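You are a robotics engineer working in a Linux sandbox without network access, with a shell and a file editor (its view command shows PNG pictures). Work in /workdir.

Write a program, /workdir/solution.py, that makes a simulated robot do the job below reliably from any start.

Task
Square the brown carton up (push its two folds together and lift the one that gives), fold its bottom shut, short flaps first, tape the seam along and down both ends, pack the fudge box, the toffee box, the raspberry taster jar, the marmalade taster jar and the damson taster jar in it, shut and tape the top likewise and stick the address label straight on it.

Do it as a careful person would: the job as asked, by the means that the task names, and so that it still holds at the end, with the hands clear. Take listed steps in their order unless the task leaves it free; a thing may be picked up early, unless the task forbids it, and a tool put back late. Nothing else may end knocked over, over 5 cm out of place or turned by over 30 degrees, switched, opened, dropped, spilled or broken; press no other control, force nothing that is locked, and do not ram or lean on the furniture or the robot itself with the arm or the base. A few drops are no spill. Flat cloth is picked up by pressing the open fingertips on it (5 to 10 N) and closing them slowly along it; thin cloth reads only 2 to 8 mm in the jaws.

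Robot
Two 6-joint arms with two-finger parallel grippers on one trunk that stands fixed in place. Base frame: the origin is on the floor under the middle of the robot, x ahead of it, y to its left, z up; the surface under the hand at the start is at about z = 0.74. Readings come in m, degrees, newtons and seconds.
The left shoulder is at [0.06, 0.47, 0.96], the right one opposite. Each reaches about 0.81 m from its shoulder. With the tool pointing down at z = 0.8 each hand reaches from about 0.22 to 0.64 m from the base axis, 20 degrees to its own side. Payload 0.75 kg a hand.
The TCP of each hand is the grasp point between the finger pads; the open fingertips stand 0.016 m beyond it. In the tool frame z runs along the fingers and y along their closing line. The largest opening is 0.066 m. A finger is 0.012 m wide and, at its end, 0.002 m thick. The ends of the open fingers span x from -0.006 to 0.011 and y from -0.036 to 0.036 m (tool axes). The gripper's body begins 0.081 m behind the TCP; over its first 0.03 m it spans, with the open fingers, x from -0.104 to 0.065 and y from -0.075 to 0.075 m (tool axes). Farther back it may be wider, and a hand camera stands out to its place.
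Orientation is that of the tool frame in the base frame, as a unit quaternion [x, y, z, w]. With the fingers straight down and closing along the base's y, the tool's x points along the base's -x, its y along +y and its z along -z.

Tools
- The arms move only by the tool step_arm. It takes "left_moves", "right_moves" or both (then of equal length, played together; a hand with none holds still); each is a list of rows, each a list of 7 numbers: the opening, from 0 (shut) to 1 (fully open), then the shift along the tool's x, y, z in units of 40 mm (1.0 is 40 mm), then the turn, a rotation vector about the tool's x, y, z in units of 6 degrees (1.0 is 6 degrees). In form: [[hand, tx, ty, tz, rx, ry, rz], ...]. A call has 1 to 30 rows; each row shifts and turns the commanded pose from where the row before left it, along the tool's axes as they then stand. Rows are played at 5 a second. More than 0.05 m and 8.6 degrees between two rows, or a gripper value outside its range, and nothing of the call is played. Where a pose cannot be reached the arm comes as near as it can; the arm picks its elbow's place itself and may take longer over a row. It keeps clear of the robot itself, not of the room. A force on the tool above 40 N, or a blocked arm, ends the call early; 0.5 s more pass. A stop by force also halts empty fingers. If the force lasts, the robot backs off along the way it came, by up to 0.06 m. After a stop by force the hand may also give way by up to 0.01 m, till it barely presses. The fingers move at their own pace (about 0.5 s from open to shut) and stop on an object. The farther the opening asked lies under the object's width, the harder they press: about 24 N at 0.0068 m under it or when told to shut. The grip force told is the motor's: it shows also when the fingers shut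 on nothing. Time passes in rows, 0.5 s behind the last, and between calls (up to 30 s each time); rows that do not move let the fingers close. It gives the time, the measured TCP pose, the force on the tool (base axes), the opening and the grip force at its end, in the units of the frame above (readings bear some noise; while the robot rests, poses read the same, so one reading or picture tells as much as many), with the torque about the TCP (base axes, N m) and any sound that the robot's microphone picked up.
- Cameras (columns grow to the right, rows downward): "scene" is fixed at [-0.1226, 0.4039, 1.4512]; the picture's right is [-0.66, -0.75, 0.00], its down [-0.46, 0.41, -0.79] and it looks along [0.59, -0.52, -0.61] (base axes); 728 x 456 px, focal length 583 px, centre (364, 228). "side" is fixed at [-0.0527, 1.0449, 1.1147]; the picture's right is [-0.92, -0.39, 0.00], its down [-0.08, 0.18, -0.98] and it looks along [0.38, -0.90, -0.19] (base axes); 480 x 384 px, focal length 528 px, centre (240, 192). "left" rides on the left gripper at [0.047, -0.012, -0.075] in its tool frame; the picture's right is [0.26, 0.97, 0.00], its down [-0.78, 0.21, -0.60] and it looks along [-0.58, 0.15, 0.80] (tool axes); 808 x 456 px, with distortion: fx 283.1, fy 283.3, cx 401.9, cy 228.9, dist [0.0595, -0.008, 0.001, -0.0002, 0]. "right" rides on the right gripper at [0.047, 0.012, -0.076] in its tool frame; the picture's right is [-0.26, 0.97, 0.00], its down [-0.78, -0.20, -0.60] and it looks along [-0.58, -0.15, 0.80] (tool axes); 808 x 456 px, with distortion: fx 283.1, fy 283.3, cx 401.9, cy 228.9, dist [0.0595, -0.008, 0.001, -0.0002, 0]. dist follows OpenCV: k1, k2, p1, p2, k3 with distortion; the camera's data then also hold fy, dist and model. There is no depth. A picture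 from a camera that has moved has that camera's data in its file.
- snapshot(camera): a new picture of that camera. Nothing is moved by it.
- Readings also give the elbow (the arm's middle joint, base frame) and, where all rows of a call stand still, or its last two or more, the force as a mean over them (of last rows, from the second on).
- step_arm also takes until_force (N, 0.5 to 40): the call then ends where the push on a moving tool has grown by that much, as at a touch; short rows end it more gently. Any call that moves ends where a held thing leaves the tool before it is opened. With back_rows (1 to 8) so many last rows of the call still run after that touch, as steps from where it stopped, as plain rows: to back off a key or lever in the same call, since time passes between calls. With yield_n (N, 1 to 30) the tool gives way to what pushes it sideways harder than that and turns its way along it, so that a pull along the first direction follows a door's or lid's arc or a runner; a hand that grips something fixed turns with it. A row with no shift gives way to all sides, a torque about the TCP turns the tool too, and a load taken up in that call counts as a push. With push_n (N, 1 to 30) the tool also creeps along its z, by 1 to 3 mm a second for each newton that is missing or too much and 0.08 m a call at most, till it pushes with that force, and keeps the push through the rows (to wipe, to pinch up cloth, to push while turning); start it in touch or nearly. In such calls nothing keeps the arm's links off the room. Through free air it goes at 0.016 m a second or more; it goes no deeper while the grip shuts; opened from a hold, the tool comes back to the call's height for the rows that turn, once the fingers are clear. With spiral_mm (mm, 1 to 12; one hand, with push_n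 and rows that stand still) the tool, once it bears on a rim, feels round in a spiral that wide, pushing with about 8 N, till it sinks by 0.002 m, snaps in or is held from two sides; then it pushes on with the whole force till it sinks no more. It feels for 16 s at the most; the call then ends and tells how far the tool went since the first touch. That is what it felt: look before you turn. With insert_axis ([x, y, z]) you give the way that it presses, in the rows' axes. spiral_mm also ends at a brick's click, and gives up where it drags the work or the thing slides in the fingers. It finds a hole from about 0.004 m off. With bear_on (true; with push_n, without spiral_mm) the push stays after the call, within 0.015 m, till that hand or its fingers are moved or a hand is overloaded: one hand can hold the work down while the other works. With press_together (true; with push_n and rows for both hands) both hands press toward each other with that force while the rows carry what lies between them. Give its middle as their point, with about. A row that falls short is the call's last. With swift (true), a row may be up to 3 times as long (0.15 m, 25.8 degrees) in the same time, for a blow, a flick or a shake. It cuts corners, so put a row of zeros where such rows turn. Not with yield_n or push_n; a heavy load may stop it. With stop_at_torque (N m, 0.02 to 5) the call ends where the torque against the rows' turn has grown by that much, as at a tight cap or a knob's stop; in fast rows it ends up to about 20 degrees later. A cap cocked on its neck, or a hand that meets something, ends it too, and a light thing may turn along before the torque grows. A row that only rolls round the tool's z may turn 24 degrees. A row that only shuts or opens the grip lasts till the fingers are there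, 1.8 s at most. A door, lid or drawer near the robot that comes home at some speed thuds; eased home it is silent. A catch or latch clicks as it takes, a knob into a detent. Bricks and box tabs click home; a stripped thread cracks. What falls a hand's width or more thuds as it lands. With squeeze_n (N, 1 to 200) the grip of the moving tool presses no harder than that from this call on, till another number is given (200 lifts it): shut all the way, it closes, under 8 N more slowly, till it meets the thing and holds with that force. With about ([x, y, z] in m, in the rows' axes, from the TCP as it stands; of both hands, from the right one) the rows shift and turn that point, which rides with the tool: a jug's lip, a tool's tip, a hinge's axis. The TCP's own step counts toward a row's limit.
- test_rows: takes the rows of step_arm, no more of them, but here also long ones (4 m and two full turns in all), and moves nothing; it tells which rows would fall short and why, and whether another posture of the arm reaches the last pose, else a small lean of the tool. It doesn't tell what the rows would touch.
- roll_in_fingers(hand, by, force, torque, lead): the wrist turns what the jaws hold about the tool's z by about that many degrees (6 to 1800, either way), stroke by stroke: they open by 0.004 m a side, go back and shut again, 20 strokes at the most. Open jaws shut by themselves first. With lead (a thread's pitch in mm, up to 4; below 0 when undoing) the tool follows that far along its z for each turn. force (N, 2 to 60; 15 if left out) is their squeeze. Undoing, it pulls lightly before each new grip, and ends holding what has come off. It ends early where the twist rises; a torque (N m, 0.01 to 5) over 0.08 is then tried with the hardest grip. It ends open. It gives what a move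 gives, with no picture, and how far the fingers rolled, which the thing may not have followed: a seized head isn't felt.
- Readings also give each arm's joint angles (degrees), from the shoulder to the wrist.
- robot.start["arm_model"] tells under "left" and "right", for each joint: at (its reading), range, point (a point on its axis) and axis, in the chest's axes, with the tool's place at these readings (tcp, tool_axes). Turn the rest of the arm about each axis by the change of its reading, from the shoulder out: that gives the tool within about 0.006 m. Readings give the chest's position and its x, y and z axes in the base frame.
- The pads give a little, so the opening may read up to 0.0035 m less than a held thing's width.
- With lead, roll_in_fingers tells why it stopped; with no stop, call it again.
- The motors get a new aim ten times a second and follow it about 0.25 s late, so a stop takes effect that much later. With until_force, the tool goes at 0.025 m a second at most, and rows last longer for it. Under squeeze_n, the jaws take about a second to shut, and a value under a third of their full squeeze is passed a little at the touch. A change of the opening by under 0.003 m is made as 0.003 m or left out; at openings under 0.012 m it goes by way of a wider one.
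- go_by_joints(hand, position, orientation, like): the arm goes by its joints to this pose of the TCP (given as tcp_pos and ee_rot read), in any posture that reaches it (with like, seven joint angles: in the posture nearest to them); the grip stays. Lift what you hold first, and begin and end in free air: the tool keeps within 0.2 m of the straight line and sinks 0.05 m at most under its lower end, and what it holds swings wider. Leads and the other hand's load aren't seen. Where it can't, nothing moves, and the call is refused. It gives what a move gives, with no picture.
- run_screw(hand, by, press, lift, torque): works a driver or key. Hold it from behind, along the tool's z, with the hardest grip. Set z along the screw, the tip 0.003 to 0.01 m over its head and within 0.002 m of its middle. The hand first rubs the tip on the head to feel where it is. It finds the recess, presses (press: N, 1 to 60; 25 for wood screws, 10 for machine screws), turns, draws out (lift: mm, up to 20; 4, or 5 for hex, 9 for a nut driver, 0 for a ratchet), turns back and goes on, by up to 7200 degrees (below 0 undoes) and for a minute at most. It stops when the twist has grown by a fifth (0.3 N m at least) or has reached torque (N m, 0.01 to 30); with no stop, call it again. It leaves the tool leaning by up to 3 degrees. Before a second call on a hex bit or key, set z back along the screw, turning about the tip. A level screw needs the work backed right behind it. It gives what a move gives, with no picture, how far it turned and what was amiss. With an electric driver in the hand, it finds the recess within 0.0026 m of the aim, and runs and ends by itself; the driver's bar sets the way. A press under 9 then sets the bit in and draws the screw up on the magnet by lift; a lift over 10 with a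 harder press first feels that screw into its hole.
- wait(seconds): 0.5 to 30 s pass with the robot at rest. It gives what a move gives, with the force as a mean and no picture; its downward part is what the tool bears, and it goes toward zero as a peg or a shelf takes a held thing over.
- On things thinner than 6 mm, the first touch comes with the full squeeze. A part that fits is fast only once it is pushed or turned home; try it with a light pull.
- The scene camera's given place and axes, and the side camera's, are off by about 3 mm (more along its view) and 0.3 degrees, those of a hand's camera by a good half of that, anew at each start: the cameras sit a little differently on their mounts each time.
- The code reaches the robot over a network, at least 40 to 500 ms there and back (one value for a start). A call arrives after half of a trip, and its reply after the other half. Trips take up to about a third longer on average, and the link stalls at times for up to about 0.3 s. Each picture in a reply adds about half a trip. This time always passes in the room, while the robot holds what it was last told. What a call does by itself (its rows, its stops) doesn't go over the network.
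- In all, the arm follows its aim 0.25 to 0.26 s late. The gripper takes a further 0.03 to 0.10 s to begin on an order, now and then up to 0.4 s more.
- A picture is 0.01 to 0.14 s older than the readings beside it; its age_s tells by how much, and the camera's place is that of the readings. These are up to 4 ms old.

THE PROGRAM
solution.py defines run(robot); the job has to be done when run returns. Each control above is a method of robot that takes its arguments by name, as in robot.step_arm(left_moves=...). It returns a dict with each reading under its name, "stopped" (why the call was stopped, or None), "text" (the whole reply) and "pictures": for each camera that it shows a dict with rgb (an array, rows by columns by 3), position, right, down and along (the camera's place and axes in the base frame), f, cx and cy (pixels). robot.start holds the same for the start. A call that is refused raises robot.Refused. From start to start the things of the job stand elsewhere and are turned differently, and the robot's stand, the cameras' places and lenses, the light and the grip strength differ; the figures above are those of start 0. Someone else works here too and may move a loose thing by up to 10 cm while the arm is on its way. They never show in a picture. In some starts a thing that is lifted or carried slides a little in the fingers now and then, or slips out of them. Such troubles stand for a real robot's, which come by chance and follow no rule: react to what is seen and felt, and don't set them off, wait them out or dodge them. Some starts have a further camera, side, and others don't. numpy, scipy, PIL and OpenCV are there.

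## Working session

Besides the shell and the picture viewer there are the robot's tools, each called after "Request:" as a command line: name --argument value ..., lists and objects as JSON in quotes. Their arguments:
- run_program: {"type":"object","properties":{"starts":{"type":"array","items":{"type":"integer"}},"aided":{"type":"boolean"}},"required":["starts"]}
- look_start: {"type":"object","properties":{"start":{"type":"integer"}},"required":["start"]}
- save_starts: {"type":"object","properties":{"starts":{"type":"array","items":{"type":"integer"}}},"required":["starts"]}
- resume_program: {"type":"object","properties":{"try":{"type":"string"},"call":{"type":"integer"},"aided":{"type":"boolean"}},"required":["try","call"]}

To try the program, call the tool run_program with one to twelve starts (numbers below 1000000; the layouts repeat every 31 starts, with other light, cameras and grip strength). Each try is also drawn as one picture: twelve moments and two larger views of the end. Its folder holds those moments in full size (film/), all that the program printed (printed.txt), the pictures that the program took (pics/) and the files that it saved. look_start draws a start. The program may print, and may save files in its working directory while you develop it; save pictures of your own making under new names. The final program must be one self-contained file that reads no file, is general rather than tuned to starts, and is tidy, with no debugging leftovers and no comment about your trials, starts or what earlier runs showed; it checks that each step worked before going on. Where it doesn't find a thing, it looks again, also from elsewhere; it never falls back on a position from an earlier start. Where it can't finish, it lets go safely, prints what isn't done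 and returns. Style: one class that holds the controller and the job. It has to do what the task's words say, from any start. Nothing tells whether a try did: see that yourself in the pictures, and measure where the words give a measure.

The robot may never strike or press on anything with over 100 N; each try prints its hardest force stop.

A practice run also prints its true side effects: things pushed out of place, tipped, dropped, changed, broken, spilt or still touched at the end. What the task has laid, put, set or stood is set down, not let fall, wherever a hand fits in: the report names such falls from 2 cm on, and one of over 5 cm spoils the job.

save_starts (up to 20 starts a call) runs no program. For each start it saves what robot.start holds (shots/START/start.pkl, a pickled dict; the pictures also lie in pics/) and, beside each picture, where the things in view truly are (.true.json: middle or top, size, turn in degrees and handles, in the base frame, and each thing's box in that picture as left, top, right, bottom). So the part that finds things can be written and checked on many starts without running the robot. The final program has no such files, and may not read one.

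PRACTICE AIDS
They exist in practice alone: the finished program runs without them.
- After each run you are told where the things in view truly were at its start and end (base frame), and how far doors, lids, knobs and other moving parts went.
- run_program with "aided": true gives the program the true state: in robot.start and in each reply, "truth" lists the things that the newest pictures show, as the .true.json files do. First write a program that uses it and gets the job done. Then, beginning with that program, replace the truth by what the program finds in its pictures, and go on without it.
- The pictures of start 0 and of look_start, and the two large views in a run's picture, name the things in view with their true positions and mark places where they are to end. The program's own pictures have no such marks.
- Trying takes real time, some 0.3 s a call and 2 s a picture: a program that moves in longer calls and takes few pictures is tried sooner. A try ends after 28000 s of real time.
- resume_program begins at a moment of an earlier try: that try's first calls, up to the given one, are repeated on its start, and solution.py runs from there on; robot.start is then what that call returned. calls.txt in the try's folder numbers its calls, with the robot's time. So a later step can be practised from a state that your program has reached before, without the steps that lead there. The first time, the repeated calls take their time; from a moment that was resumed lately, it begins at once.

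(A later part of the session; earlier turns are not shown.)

```bash
cd /workdir && wc -l src/*.py && cat src/k_main.py && cat src/c_look.py
```

```text
   219 src/a_head.py
   197 src/a_vision.py
   108 src/a_world.py
   231 src/b_ctrl.py
   210 src/c_look.py
   214 src/d_goods.py
   212 src/e_carton.py
    84 src/f_shut.py
   177 src/g_tape.py
   117 src/h_turn.py
    28 src/i_pack.py
   111 src/j_label.py
   105 src/k_main.py
  2013 total

    # ---------------------------------------------------------------- the job

    def recover(self, mishap):
        """Backs the hands off, puts back what they carry and looks for what they have lost."""
        print(f'Mishap: {mishap}.')
        lost = []
        if self.labelled:
            self.held['left'] = None
        for hand, name in self.held.items():
            width = GOODS[name].size[1] if name in GOODS else 0.024 if name == 'tape gun' else None
            if width and abs(self.width(hand) - width) > 0.006:
                lost.append(name)
                place = self.pose(hand)[0] if name in GOODS else self.point(hand, gun_in_hand(self.seat)[1])
                self.record(name, place, self.places[name][1])
                self.held[hand] = None
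            if not self.held[hand]:
                self.let_go(hand, min(1.0, self.aim[hand].grip + 0.3))
            if self.held[hand] != 'flaps':
                self.back_off(hand)
        for hand, name in self.held.items():
            if name in GOODS:
                self.put(hand, self.taken_from[hand], [shifted(self.taken_from[hand], Z * 0.07)])
        for name in lost:
            self.locate(name, *self.free_hands())
            if name in GOODS and self.in_carton(self.places[name][0]):
                self.count_packed(name)

    def back_off(self, hand):
        aim = self.aim[hand]._replace(push=(0, 0, 0))
        away = self.gun_axes[:, 0] if self.held[hand] == 'tape gun' else Z
        back = shifted(aim, -aim.R @ away * 0.015)
        way = [back, self.above(hand, back, 0.05)][:1 + (aim.p[2] < 0.97)]
        self.move(0.08, **{hand: [aim, *itertools.takewhile(lambda a: leeway(inverse(hand, a.p, a.R)) > -2, way)]})

    def attempt(self, step, tries=3):
        last = None
        for _ in range(tries):
            try:
                if last:
                    self.recover(last)
                return step()
            except Mishap as mishap:
                last = mishap
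        raise last

    def prepare(self):
        self.choose_workplace()
        self.slide_flat()
        self.keep_out = [self.workplace]
        self.arrange(self.hard_to_pack)
        if any(map(self.hard_to_pack, GOODS)):
            self.keep_out.append(slab((0, 1), (-1, 0), (TABLE, 1)))     # the right hand's side is too crowded
            self.arrange(self.hard_to_pack)

    def square_up(self):
        if not self.opened:
            self.slide_flat()
            self.open_flat()

    def turn_upright(self):
        if self.rim[2] == UPRIGHT:
            return
        self.locate_carton()
        if abs(self.yaw) > 8 or abs(self.rim[1] - self.turning[1]) > 0.02:
            self.square_on()
            self.locate_carton()
            self.check(abs(self.yaw) < 8, 'the carton does not face the hands')
        self.turn_over()

    def pack(self):
        while self.unpacked():
            self.attempt(self.pack_next, 5)

    def withdraw(self):
        self.travel(**{h: self.rest_aim(h) for h in HANDS})

    def give_up(self, mishap):
        """Sets down what the hands hold and takes them clear, as far as they will go."""
        self.held['left'] = None if self.held['left'] == 'flaps' else self.held['left']
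        for step in (lambda: self.recover(mishap), lambda: self.held['right'] and self.return_gun(), self.withdraw):
            with contextlib.suppress(Mishap, self.robot.Refused):
                step()

    def steps(self):
        return [('finding the things', self.study), ('making room', self.prepare), ('squaring the carton up', self.square_up),
                ('standing it on end', self.stand_up), ('shutting and taping its bottom', self.seal),
                ('turning it upright', self.turn_upright), ('opening its top', self.flare), ('packing', self.pack),
                ('shutting and taping its top', self.seal), ('sticking the label on', self.stick_label),
                ('taking the hands clear', self.withdraw)]

    def work(self):
        steps = self.steps()
        for number, (_, step) in enumerate(steps):
            try:
                self.attempt(step)
            except (Mishap, self.robot.Refused) as mishap:
                self.give_up(mishap)
                print('Not done:', ', '.join(task for task, _ in steps[number:]) + '.')
                return
        print('The carton is packed, taped and labelled.')


def run(robot):
    Job(robot).work()

    # ---------------------------------------------------------------- looking

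    def look(self, camera):
        """A new picture, with the arms masked out."""
        data = self.robot.snapshot(camera=camera)['pictures'][camera]
        lens = np.array([[data['f'], 0, data['cx']], [0, data.get('fy', data['f']), data['cy']], [0, 0, 1]])
        place = np.array(data['position']), camera_axes(data)
        if camera in HANDS:
            position, axes = self.mount[camera]
            R = place[1] @ axes.T
            place = inverse(camera, place[0] - R @ position, R)
            place = self.joints(camera) if place is None else place
        view = View(camera, data['rgb'], lens, np.array(data.get('dist', np.zeros(5)), float), place,
                    *self.camera_pose(camera, place), None)
        return view._replace(clear=self.unhidden(view))

    def camera_pose(self, camera, place):
        """A camera's true position and axes, from its given place or from its arm's joint readings."""
        error = self.mount_error[camera]
        if camera not in HANDS:
            return exp(error[3:]) @ (place[0] + error[:3]), exp(error[3:]) @ place[1]
        (p, R), (position, axes) = forward(camera, place + self.offset[camera]), self.mount[camera]
        return p + R @ (position + error[:3]) + self.rise, R @ exp(error[3:]) @ axes

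    def unhidden(self, view):
        """The pixels that no arm covers."""
        clear = np.ones(view.rgb.shape[:2], np.uint8)
        for hand in HANDS:
            (p, R), joints = self.pose(hand), linkage(hand, self.joints(hand) + self.offset[hand])[2]
            parts = [p + part @ R.T for part in finger_shapes(self.width(hand)) + [self.load[hand]]]
            if hand != view.camera:
                cube = shell(*[(-0.04, 0.04)] * 3, 1)
                parts += [p + part @ R.T for part in HAND_PARTS]
                parts += [np.vstack([a + (b - a) * t + cube for t in np.linspace(0, 1, 6)])
                          for a, b in ((joints[1], joints[2]), (joints[2], joints[3]))]
            for part in parts:
                pixels, depth = project(view, part)
                if (depth > 0.01).sum() > 2:
                    cv2.fillConvexPoly(clear, cv2.convexHull(pixels[depth > 0.01].astype(np.int32)), 0)
        return cv2.erode(clear, np.ones((15, 15), np.uint8))

    def pictures(self, *cameras):
        """Lets the arms come to rest first."""
        self.follow({h: [self.aim[h]] for h in HANDS if h in cameras})
        return [self.look(camera) for camera in cameras]

    def survey(self, swing):
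        """Pictures of the table from many postures, by the hands' cameras and by the fixed one."""
        views, overviews = [], []
        for number, posture in enumerate(np.radians(np.add(SURVEY, [swing, 0, 0, 0, 0, 2 * swing]))):
            self.travel(**{h: Aim(*forward(h, posture + self.offset[h]), 1.0) for h in HANDS})
            views += self.pictures(*HANDS)
            if number % 4 == 0:
                overviews.append(self.look('scene'))
        return views, overviews

    def calibrate(self, views):
        """Finds the joint offsets and camera mounts with which the rays to matched features meet."""
        first, second, rays = match_features(views)
        if len(first) < 300:
            raise Mishap('the cameras show too little to calibrate the arms')

        def misses(x):
            for h, values in zip(HANDS, x.reshape(2, 12)):
                self.offset[h], self.mount_error[h] = values[:6] * JOINT_ERROR, values[6:] * MOUNT_ERROR
            positions, axes = map(np.array, zip(*(self.camera_pose(v.camera, v.place) for v in views)))
            a, b = (np.einsum('nij,nj->ni', axes[index], ray) for index, ray in zip((first, second), rays))
            u, w = (np.cross(positions[second] - positions[first], ray) for ray in (a, b))
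            return np.r_[(u * b).sum(1) / np.sqrt((u * u + w * w).sum(1)) * 283, x * 0.5]
        x = np.zeros(24)
        for pixels in (10, 3, 1, 0.5):
            x = least_squares(misses, x, loss='cauchy', f_scale=pixels, max_nfev=12).x
        if np.median(np.abs(misses(x))) > 0.6:
            raise Mishap('the pictures do not agree with the arms')
        self.aim = {h: Aim(*self.pose(h), 1.0) for h in HANDS}
        return [v._replace(**dict(zip(('position', 'axes'), self.camera_pose(v.camera, v.place)))) for v in views]

    def study(self):
        """Calibrates the arms and finds the things; it looks again from other postures where that fails."""
        self.blocks['unknown'] = [slab((0.25, 0.75), (-0.6, 0.6), (TABLE, 0.86)), slab((0.69, 1), (-0.7, 0.7), (TABLE, 1.1))]
        views, overviews = self.survey(self.random.uniform(-8, 0) if self.offset['left'].any() else 0)
        views = self.calibrate(views)
        for name, model in MODELS.items():
            found = fit(views, model, (0.47, 0, 0), (0.25, 0.55, TURNS[name]), 0.022 if name == 'carton' else 0.016)
            self.check(believed(found), f'the {name} is nowhere to be seen')
            self.record(name, found.place, found.yaw)
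        self.map_table(views)
        self.find_level(views)
        self.align_scene(overviews)
        del self.blocks['unknown']

    def align_scene(self, views):
        """Shifts and turns the fixed camera until the things that the hands have found lie on its picture."""
        blocks = [moved(block, *self.places[name]) for name, model in MODELS.items() for block in model.blocks]
        rings = [(*self.places[name][0] + turn(Z, self.places[name][1])[:2, :2] @ ring[:2], *ring[2:])
                 for name, model in MODELS.items() for ring in model.rings]
        found = fit(views, Model(blocks, rings), (0, 0, 0), (0.02, 0.03, 2), 0.005)
        self.mount_error['scene'] = -np.r_[found.place, 0, 0, 0, math.radians(found.yaw)]
        self.debug('DBG scene', np.round(found.place * 1000), round(found.yaw, 2), np.round(found[2:5], 2))

    def find_level(self, views):
        """How high the things seem to stand tells how high the arms truly do."""
        heights = []
        for name in (*GOODS, 'label'):
            place, yaw = self.places[name]
            shift, _ = refine(views, MODELS[name], lambda x: (turn(Z, yaw), np.r_[place, 0] + x / 1000), np.zeros(3), (4, 1))
            heights.append(shift[2] / 1000)
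        self.rise = self.rise - Z * np.clip(np.mean(sorted(heights)[1:-1]), -0.007, 0.007)
        self.aim = {h: Aim(*self.pose(h), 1.0) for h in HANDS}
        self.debug('rise', np.round(heights, 4) * 1000)

    def map_table(self, views):
        """Notes how much bare table there is round each point of the grid, and what else stands on it."""
        hue, saturation, value = colours = top_view(views, GRID)
        usual = [np.median(channel) for channel in colours]
        bare = (np.abs(hue - usual[0]) < 8) & (np.abs(saturation - usual[1]) < 0.13) & (value > 0.55 * usual[2])
        bare |= gap(GRID.reshape(-1, 3), [self.blocks[name][0] for name in GOODS]).reshape(bare.shape) < 0.04
        bare = cv2.medianBlur(bare.astype(np.uint8), 3)
        self.room, bulk = (cv2.distanceTransform(np.pad(mask, 1), cv2.DIST_L2, 5)[1:-1, 1:-1] * 0.01 for mask in (bare, 1 - bare))
        bulk *= (GRID[..., 1] > self.places['label'][0][1] + 0.12) & (np.abs(GRID[..., 0] - 0.58) < 0.13)
        if bulk.max() > 0.03:
            self.record_clutter(GRID.reshape(-1, 3)[bulk.argmax()], min(bulk.max(), 0.08))
        white = (saturation < 0.22) & (value > 0.75 * usual[2]) & (GRID[..., 0] > 0.6)
        count, patches = cv2.connectedComponents(cv2.morphologyEx(white.astype(np.uint8), cv2.MORPH_OPEN, np.ones((3, 3))))
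        if count > 1:
            patch = patches == 1 + np.bincount(patches.ravel())[1:].argmax()
            foot = GRID[patch.argmax(0), np.arange(patch.shape[1])][patch.any(0)]
            foot = foot[foot[:, 0] < np.percentile(foot[:, 0], 30) + 0.04]
            slope, _, _, _ = theilslopes(foot[:, 0], foot[:, 1])
            y = (foot[0, 1] + foot[-1, 1]) / 2
            self.record_leaflet((np.percentile(foot[:, 0] - slope * (foot[:, 1] - y), 30) - 0.005, y), -math.degrees(slope), np.ptp(foot[:, 1]))

    def record_clutter(self, place, radius):
        heap = slab(*[(-0.7 * radius, 0.7 * radius)] * 2, (TABLE, TABLE + 0.09))
        self.blocks['clutter'] = [moved(heap, place, yaw) for yaw in (0, 45)]

    def record_leaflet(self, foot, yaw, width):
        """It leans back from its foot."""
        R, half = turn(Y, 16), np.array([0.05, width / 2, 0.16])
        self.blocks['leaflet'] = [moved(Block(Z * TABLE + R @ (half * [1, 0, 1]), R, half), foot, yaw)]

    def record(self, name, place, yaw):
        self.places[name] = np.array(place[:2]), yaw
        self.blocks[name] = [moved(block._replace(centre=block.centre + Z * self.underlay(name, place)), place, yaw) for block in BULK[name]]

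    def on_flat(self, places, margin=0.0):
        """Which of the places lie on the carton while it is flat."""
        if self.opened or 'carton' not in self.places:
            return False
        place, yaw = self.places['carton']
        return (np.abs((places - place) @ turn(Z, yaw)[:2, :2]) < BULK['carton'][0].half[:2] - margin).all(-1)

    def underlay(self, name, place):
        return 0.011 if name in GOODS and self.on_flat(place) else 0.0

    def record_carton(self, rim, yaw, **flaps):
        self.rim, self.yaw, self.flaps = np.array(rim), yaw, {**self.flaps, **flaps}
        self.blocks['carton'] = [moved(block, rim, yaw, 0.004) for block in carton_model(rim[2], self.flaps).blocks]

    def view_aims(self, hands, target, bearing, distance):
        """Clear postures near the present ones in which each hand's camera sees the target between the fingers."""
        aims, other = {}, None
        for hand in hands:
            sight, here = frame([-0.34, 0.09 * SIDE[hand], 0.94], x=X), self.solve(hand, self.aim[hand])
            out, options = unit((target - shoulder(hand)) * [1, 1, 0]), []
            for aside, slope, roll in itertools.product((0, -25, 25), (52, 66), range(0, 360, 30)):
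                look = turn(Z, bearing + aside) @ out * cos(slope) - Z * sin(slope)
                R = turn(look, roll) @ frame(look, x=Z) @ sight.T
                aim = Aim(target - look * distance - R @ self.mount[hand][0], R, 1.0)
                q = inverse(hand, aim.p, R)
                clear = self.clearance(hand, q, other=other) if leeway(q) > 4 else 0
                if clear > 0.01:
                    options.append((min(clear / 0.04, 1) - 0.1 * np.linalg.norm(q - here) - (abs(aside) + slope) / 200, aim, q))
            if options:
                _, aims[hand], other = max(options, key=lambda option: option[0])
        return aims

    def find(self, name, models, target, yaw, turns, hands, from_here=False):
        """Looks for a thing near where it was, from one side after another; gives the best model's fit and the pictures."""
        for bearing in (None,) * from_here + (0, 40, -40):
            if bearing is not None:
                aims = self.view_aims(hands, target, bearing, 0.3 if name in GOODS else 0.34)
                if not aims:
                    continue
                self.travel(**aims)
            views, reach = self.pictures(*hands, 'scene'), 0.11 if not bearing else 0.22
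            found = max((fit(views, model, (*target[:2], yaw), (reach, reach, turns)) for model in models), key=lambda found: found.edges)
            if believed(found) and fit(views[:-1], found.model, (*found.place, found.yaw), (0, 0, 0), 0).shown > 0.2:
                return found, views
        raise Mishap(f'the {name} is nowhere to be seen')

    def locate(self, name, *hands, from_here=False):
        """Finds a thing again; tells how far it is from where it was."""
        place, yaw = self.places[name]
        target = np.r_[place, self.blocks[name][0].centre[2]]
        found, _ = self.find(name, [raised(MODELS[name], self.underlay(name, place))], target, yaw if name not in GOODS else 0, TURNS[name], hands, from_here)
        self.record(name, found.place, found.yaw)
        return np.linalg.norm(found.place - place)

    def locate_carton(self, *flaps):
        """Finds the standing carton again, and the angles of the flaps named."""
        height = self.rim[2]
        found, views = self.find('carton', [carton_model(height, self.flaps)], self.rim - Z * 0.02, self.yaw, 20, self.free_hands())
        for flap in flaps:
            self.flaps[flap] = likeliest(views, lambda angle: carton_model(height, {**self.flaps, flap: angle}), range(-75, 91, 5), found)
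        if flaps:
            found = fit(views, carton_model(height, self.flaps), (*found.place, found.yaw), (0.006, 0.006, 3), 0.004)
        self.record_carton(np.r_[found.place, height], found.yaw)
        return views
```

```bash
cd /workdir && cat src/d_goods.py
```

```text
    # ---------------------------------------------------------------- picking things up and setting them down

    @staticmethod
    def upright_aim(point, heading, tilt, grip):
        """Fingertips at a point with the jaws level; the tool leans toward its camera by the tilt."""
        R = turn(Z, heading) @ frame(-Z, x=-X) @ turn(Y, -tilt)
        return Aim(point - R @ [0.003, 0, TIP], R, grip)

    @staticmethod
    def finger_aim(hand, point, least=0, push=(0, 0, 0), grip=0.0, aside=0):
        """Fingertips at a point, the tool leaning toward its shoulder by the least tilt, or as the reach needs.

        Leant any further, the pads would not touch."""
        out = turn(Z, aside) @ unit((point - shoulder(hand)) * [1, 1, 0])
        frames = [frame(out * sin(tilt) - Z * cos(tilt), x=-out - Z) for tilt in range(least, 43, 3)]
        aims = [Aim(point - R @ [0.008, 0, TIP], R, grip, push) for R in frames]
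        return max(aims, key=lambda a: min(leeway(inverse(hand, a.p, a.R)), 12) - a.R[2, 2])

    @staticmethod
    def above(hand, aim, up):
        """Higher up, and leant toward the hand's shoulder as far as the reach needs."""
        axis = np.cross(Z, aim.p - shoulder(hand))
        aims = (shifted(aim, Z * up, R=turn(axis, -tilt) @ aim.R) for tilt in range(0, 40, 2))
        return next((a for a in aims if leeway(inverse(hand, a.p, a.R)) >= 4), shifted(aim, Z * up))

    @staticmethod
    def hover(aim):
        """Drawn back from an aim so that the hand's camera sees the place between the open fingers."""
        return shifted(aim, Z * 0.03 - aim.R[:, 2] * 0.045, grip=1.0)

    def ease(self, hand, aims, blocks, margin=0.002):
        """How comfortably a hand takes the aims among the blocks, up to 1; below zero it cannot."""
        qs = [inverse(hand, aim.p, aim.R) for aim in aims]
        slack = min(map(leeway, qs))
        if slack < 2:
            return -1.0
        return min(slack / 15, 1.0, *((self.clearance(hand, q, aim.grip, blocks) - margin) / 0.012 for q, aim in zip(qs, aims)))

    def grip_point(self, name, place):
        return np.r_[place, TABLE + self.underlay(name, place) + GOODS[name].size[2] - HOLD]

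    def grasp(self, hand, name, place, yaw, tilts, blocks=None):
        """The easiest way for a hand to hold a thing that stands there."""
        good, now, options = GOODS[name], self.aim[hand].R, []
        for tilt, heading in itertools.product(tilts, range(-180, 180, 15) if good is JAR else (yaw, yaw + 180)):
            aim = self.upright_aim(self.grip_point(name, place), heading, tilt, 1.0)
            ease = self.ease(hand, [aim, shifted(aim, Z * 0.035), shifted(aim, Z * 0.07), self.hover(aim)], blocks or self.obstacles('table', name))
            options.append(Grasp(ease - 0.02 * np.linalg.norm(log(now.T @ aim.R)) - abs(tilt) / 400, hand, aim, heading, tilt))
        return max(options, key=lambda option: option.ease)

    def slot(self, name):
        return GOODS[name].slots[sum(GOODS[other] is GOODS[name] for other in self.packed)]

    def packing_grasp(self, name, place, yaw):
        """The easiest grasp with which a thing can go from there into the open carton."""
        blocks = self.obstacles('table', name)
        if self.keep_out:
            blocks += [moved(block, PACKING, 0, 0.008) for block in carton_model(UPRIGHT, FLARED).blocks]
        return max((self.grasp(h, name, place, yaw, [self.slot(name).tilt], blocks) for h in HANDS), key=lambda grasp: grasp.ease)

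    def free_at(self, name, places, yaw, margin, blocks):
        """Whether a thing at each of the places would be that far from all the blocks."""
        good = GOODS[name]
        ends = np.outer(np.linspace(-0.5, 0.5, 3), turn(Z, yaw)[:, 0]) * (good.size[0] - good.size[1])
        points = np.c_[places, np.full(len(places), TABLE + 0.005)][:, None] + ends
        return gap(points.reshape(-1, 3), blocks).reshape(-1, 3).min(1) > good.size[1] * (0.5 if good is JAR else 0.62) + margin

    def in_the_way(self, name):
        place, yaw = self.places[name]
        return bool(self.keep_out) and not self.free_at(name, place[None], yaw, -0.004, self.keep_out)[0]

    def spots(self, name, hand, yaw, margin):
        """Places for a thing near the hand, on bare table or on the flat carton, the handiest first."""
        spots = GRID[::2, ::2][self.room[::2, ::2] > GOODS[name].size[0] / 2 + 0.02][:, :2]
        reach = np.linalg.norm(spots - shoulder(hand)[:2], axis=1)
        good = self.free_at(name, spots, yaw, margin, self.blocks['carton']) | self.on_flat(spots, 0.06)
        good &= self.free_at(name, spots, yaw, margin, self.obstacles('table', 'carton', name)) & (reach < 0.72) & (reach > 0.24)
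        cost = np.linalg.norm(spots - self.places[name][0], axis=1) + np.maximum(reach - 0.45, 0) * 1.5
        return spots[good][np.argsort(cost[good])]

    def worth(self, name, place, yaw):
        """4 where a thing can wait to be packed, 3 where the left hand, which has more room, can take it,
        2 where the right hand can, and 1 where that can at least touch it."""
        off = not self.keep_out or self.free_at(name, place[None], yaw, 0.008, self.keep_out)[0]
        if off and self.packing_grasp(name, place, yaw).ease > 0.45:
            return 4
        near = np.linalg.norm(place - shoulder('right')[:2]) < 0.68
        return next((worth for worth, h in zip((3, 2), HANDS) if self.grasp(h, name, place, yaw, TILTS).ease > 0.35), int(near))

    def close_in(self, name, hand, tilt):
        """Looks at a thing from above, then from just over it; gives the aim for taking it, unless it has been moved."""
        grasp = self.grasp(hand, name, *self.places[name], [tilt])
        self.check(grasp.ease > 0, f'the {name} cannot be taken where it is')
        aim = grasp.aim
        for near in (False, True):
            self.travel(**{hand: self.hover(aim)})
            if near:
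                self.move(0.1, **{hand: shifted(aim, Z * 0.03)})
                self.settle(hand, within=0.003)
            if self.locate(name, hand, from_here=True) > (0.008 if near else 0.015):
                return None
            place, yaw = self.places[name]
            askew = 0 if GOODS[name] is JAR else (yaw - grasp.heading + 90) % 180 - 90
            aim = self.upright_aim(self.grip_point(name, place), grasp.heading + askew, tilt, 1.0)
        return aim

    def pick(self, name, hand, tilt):
        aim = next(filter(None, (self.close_in(name, hand, tilt) for _ in range(4))), None)
        self.check(aim, f'the {name} does not stay where it is')
        if np.linalg.norm(self.aim[hand].p - aim.p) > 0.05:
            self.travel(**{hand: self.hover(aim)})
        self.move(0.06, **{hand: shifted(aim, Z * 0.022)})
        self.move(0.06, **{hand: aim})
        self.settle(hand, within=0.002)
        self.follow({hand: [aim._replace(grip=0.0)] * 6}, squeeze_n=GOODS[name].squeeze)
        self.check_hold(hand, name)
        thing = self.blocks[name][0]
        self.load[hand] = (shell(*np.outer(thing.half, [-1, 1])) @ thing.R.T + thing.centre - aim.p) @ aim.R
        self.held[hand], self.taken_from[hand] = name, aim._replace(grip=0.0)
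        self.move(0.1, **{hand: shifted(self.aim[hand], Z * 0.07)})
        self.check_hold(hand, name)
        self.mark('picked')

    def check_hold(self, hand, name):
        self.check(abs(self.width(hand) - GOODS[name].size[1]) < 0.006, f'the {name} is not in the fingers')

    def put(self, hand, aim, approach):
        """Sets down what the hand holds, by way of the aims given, and goes back the same way."""
        self.travel(**{hand: approach[0]})
        self.settle(hand, within=0.003)
        self.check_hold(hand, self.held[hand])
        self.move(0.08, **{hand: [*approach[1:], shifted(aim, Z * 0.012)]})
        self.settle(hand, within=0.002)
        self.move(0.04, hold=1, **{hand: aim})
        self.check_hold(hand, self.held[hand])
        self.mark('set')
        opening = min(1.0, self.width(hand) / SPAN + 0.17)
        self.let_go(hand, opening)
        self.move(0.1, **{hand: [a._replace(grip=opening) for a in (shifted(aim, -aim.R[:, 2] * 0.02), *approach[::-1])]})

    def let_go(self, hand, opening):
        self.grip(hand, opening, squeeze_n=200)
        self.held[hand], self.load[hand], self.contact[hand] = None, np.empty((0, 3)), Z * TIP

    def carry(self, name, worth):
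        """Takes a thing to a spot of that worth; tells whether there was a way to."""
        for hand in HANDS:
            ease, _, _, _, tilt = self.grasp(hand, name, *self.places[name], TILTS)
            for yaw in (0, 45, 90, -45)[:(ease > 0.1) * (1 if GOODS[name] is JAR else 4)]:
                spots = self.spots(name, hand, yaw, 0.03 if worth == 4 else 0.015)
                if worth == 4 and self.keep_out:
                    spots = spots[self.free_at(name, spots, yaw, 0.008, self.keep_out)]
                for spot in spots[:40 if worth == 4 else None]:
                    down = self.grasp(hand, name, spot, yaw, [tilt])
                    if down.ease > 0.4 and self.worth(name, spot, yaw) >= worth:
                        self.pick(name, hand, tilt)
                        self.put(hand, down.aim._replace(grip=0.0), [shifted(down.aim, Z * 0.07, grip=0.0)])
                        self.record(name, spot, yaw)
                        return True
        return False

    def drag_aims(self, name, hand, goal):
        """The easiest way for a fingertip on a box to take it to the goal: its ease and its aims.

        It presses near the trailing side, or the box would tip."""
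        (start, yaw), (length, width, height) = self.places[name], GOODS[name].size
        axes = turn(Z, yaw)[:2, :2]
        (along, across), steps = unit(goal - start) @ axes, np.linspace(0, 1, 2 + int(np.linalg.norm(goal - start) / 0.03))
        touches = [start + axes @ [end * np.sign(along) * (length / 2 - 0.017), across * (0.008 - width / 2)] for end in (0, 1)]
        ways = [[self.finger_aim(hand, np.r_[touch + (goal - start) * t, TABLE + height], tilt, aside=aside) for t in steps]
                for touch in touches for tilt, aside in ((0, 0), (24, 0), (39, 0), (39, 20), (39, -20))]
        return max(((min(0.6, self.ease(hand, [self.hover(aims[0]), *aims], self.obstacles('table', name), 0.01)), aims) for aims in ways),
                   key=lambda option: option[0])

    def drag(self, name, worth):
        """Draws a box to a spot of that worth under a fingertip; tells whether there was a way to."""
        (place, yaw), blocks = self.places[name], self.obstacles('table', name)
        if GOODS[name] is JAR or self.on_flat(place):
            return False
        options = [(np.linalg.norm(spot - place), h, spot) for h in HANDS for spot in self.spots(name, h, yaw, 0.008)]
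        for far, hand, spot in sorted(options, key=lambda option: option[0]):
            if (0.015 < far < 0.25 and self.free_at(name, np.linspace(place, spot, 12)[2:], yaw, -0.002, blocks).all()
                    and self.worth(name, spot, yaw) >= worth and self.drag_aims(name, hand, spot)[0] > 0):
                break
        else:
            return False
        self.travel(**{hand: self.hover(self.drag_aims(name, hand, spot)[1][0])})
        if self.locate(name, hand, from_here=True) < 0.01:
            aims, pull = self.drag_aims(name, hand, spot)[1], np.r_[unit(spot - place) * 3.5, -5]
            self.travel(**{hand: shifted(aims[0], Z * 0.03)})
            self.settle(hand, within=0.003)
            self.move(0.05, **{hand: [aims[0], aims[0]._replace(push=-Z * 5), *(aim._replace(push=pull) for aim in aims), aims[-1]]})
            self.move(**{hand: [shifted(aims[-1], Z * 0.02), self.hover(aims[-1])]})
            self.record(name, spot, yaw)
            self.locate(name, hand, from_here=True)
        return True

    def arrange(self, amiss):
        """Moves things until none is amiss, or none of those that are can be moved."""
        for _ in range(16):
            names = sorted(filter(amiss, self.unpacked()), key=lambda name: self.places[name][0][0] - self.places[name][0][1])
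            now = {name: min(3, self.worth(name, *self.places[name])) for name in names}
            try:
                if not any(shift(name, worth) for worth in (4, 3, 2, 1) for shift in (self.carry, self.drag) for name in names if worth > now[name]):
                    return
            except Mishap as mishap:
                self.recover(mishap)

    def unpacked(self):
        return [name for name in GOODS if name not in self.packed]

    def hard_to_pack(self, name):
        return self.in_the_way(name) or self.packing_grasp(name, *self.places[name]).ease < 0.25
```

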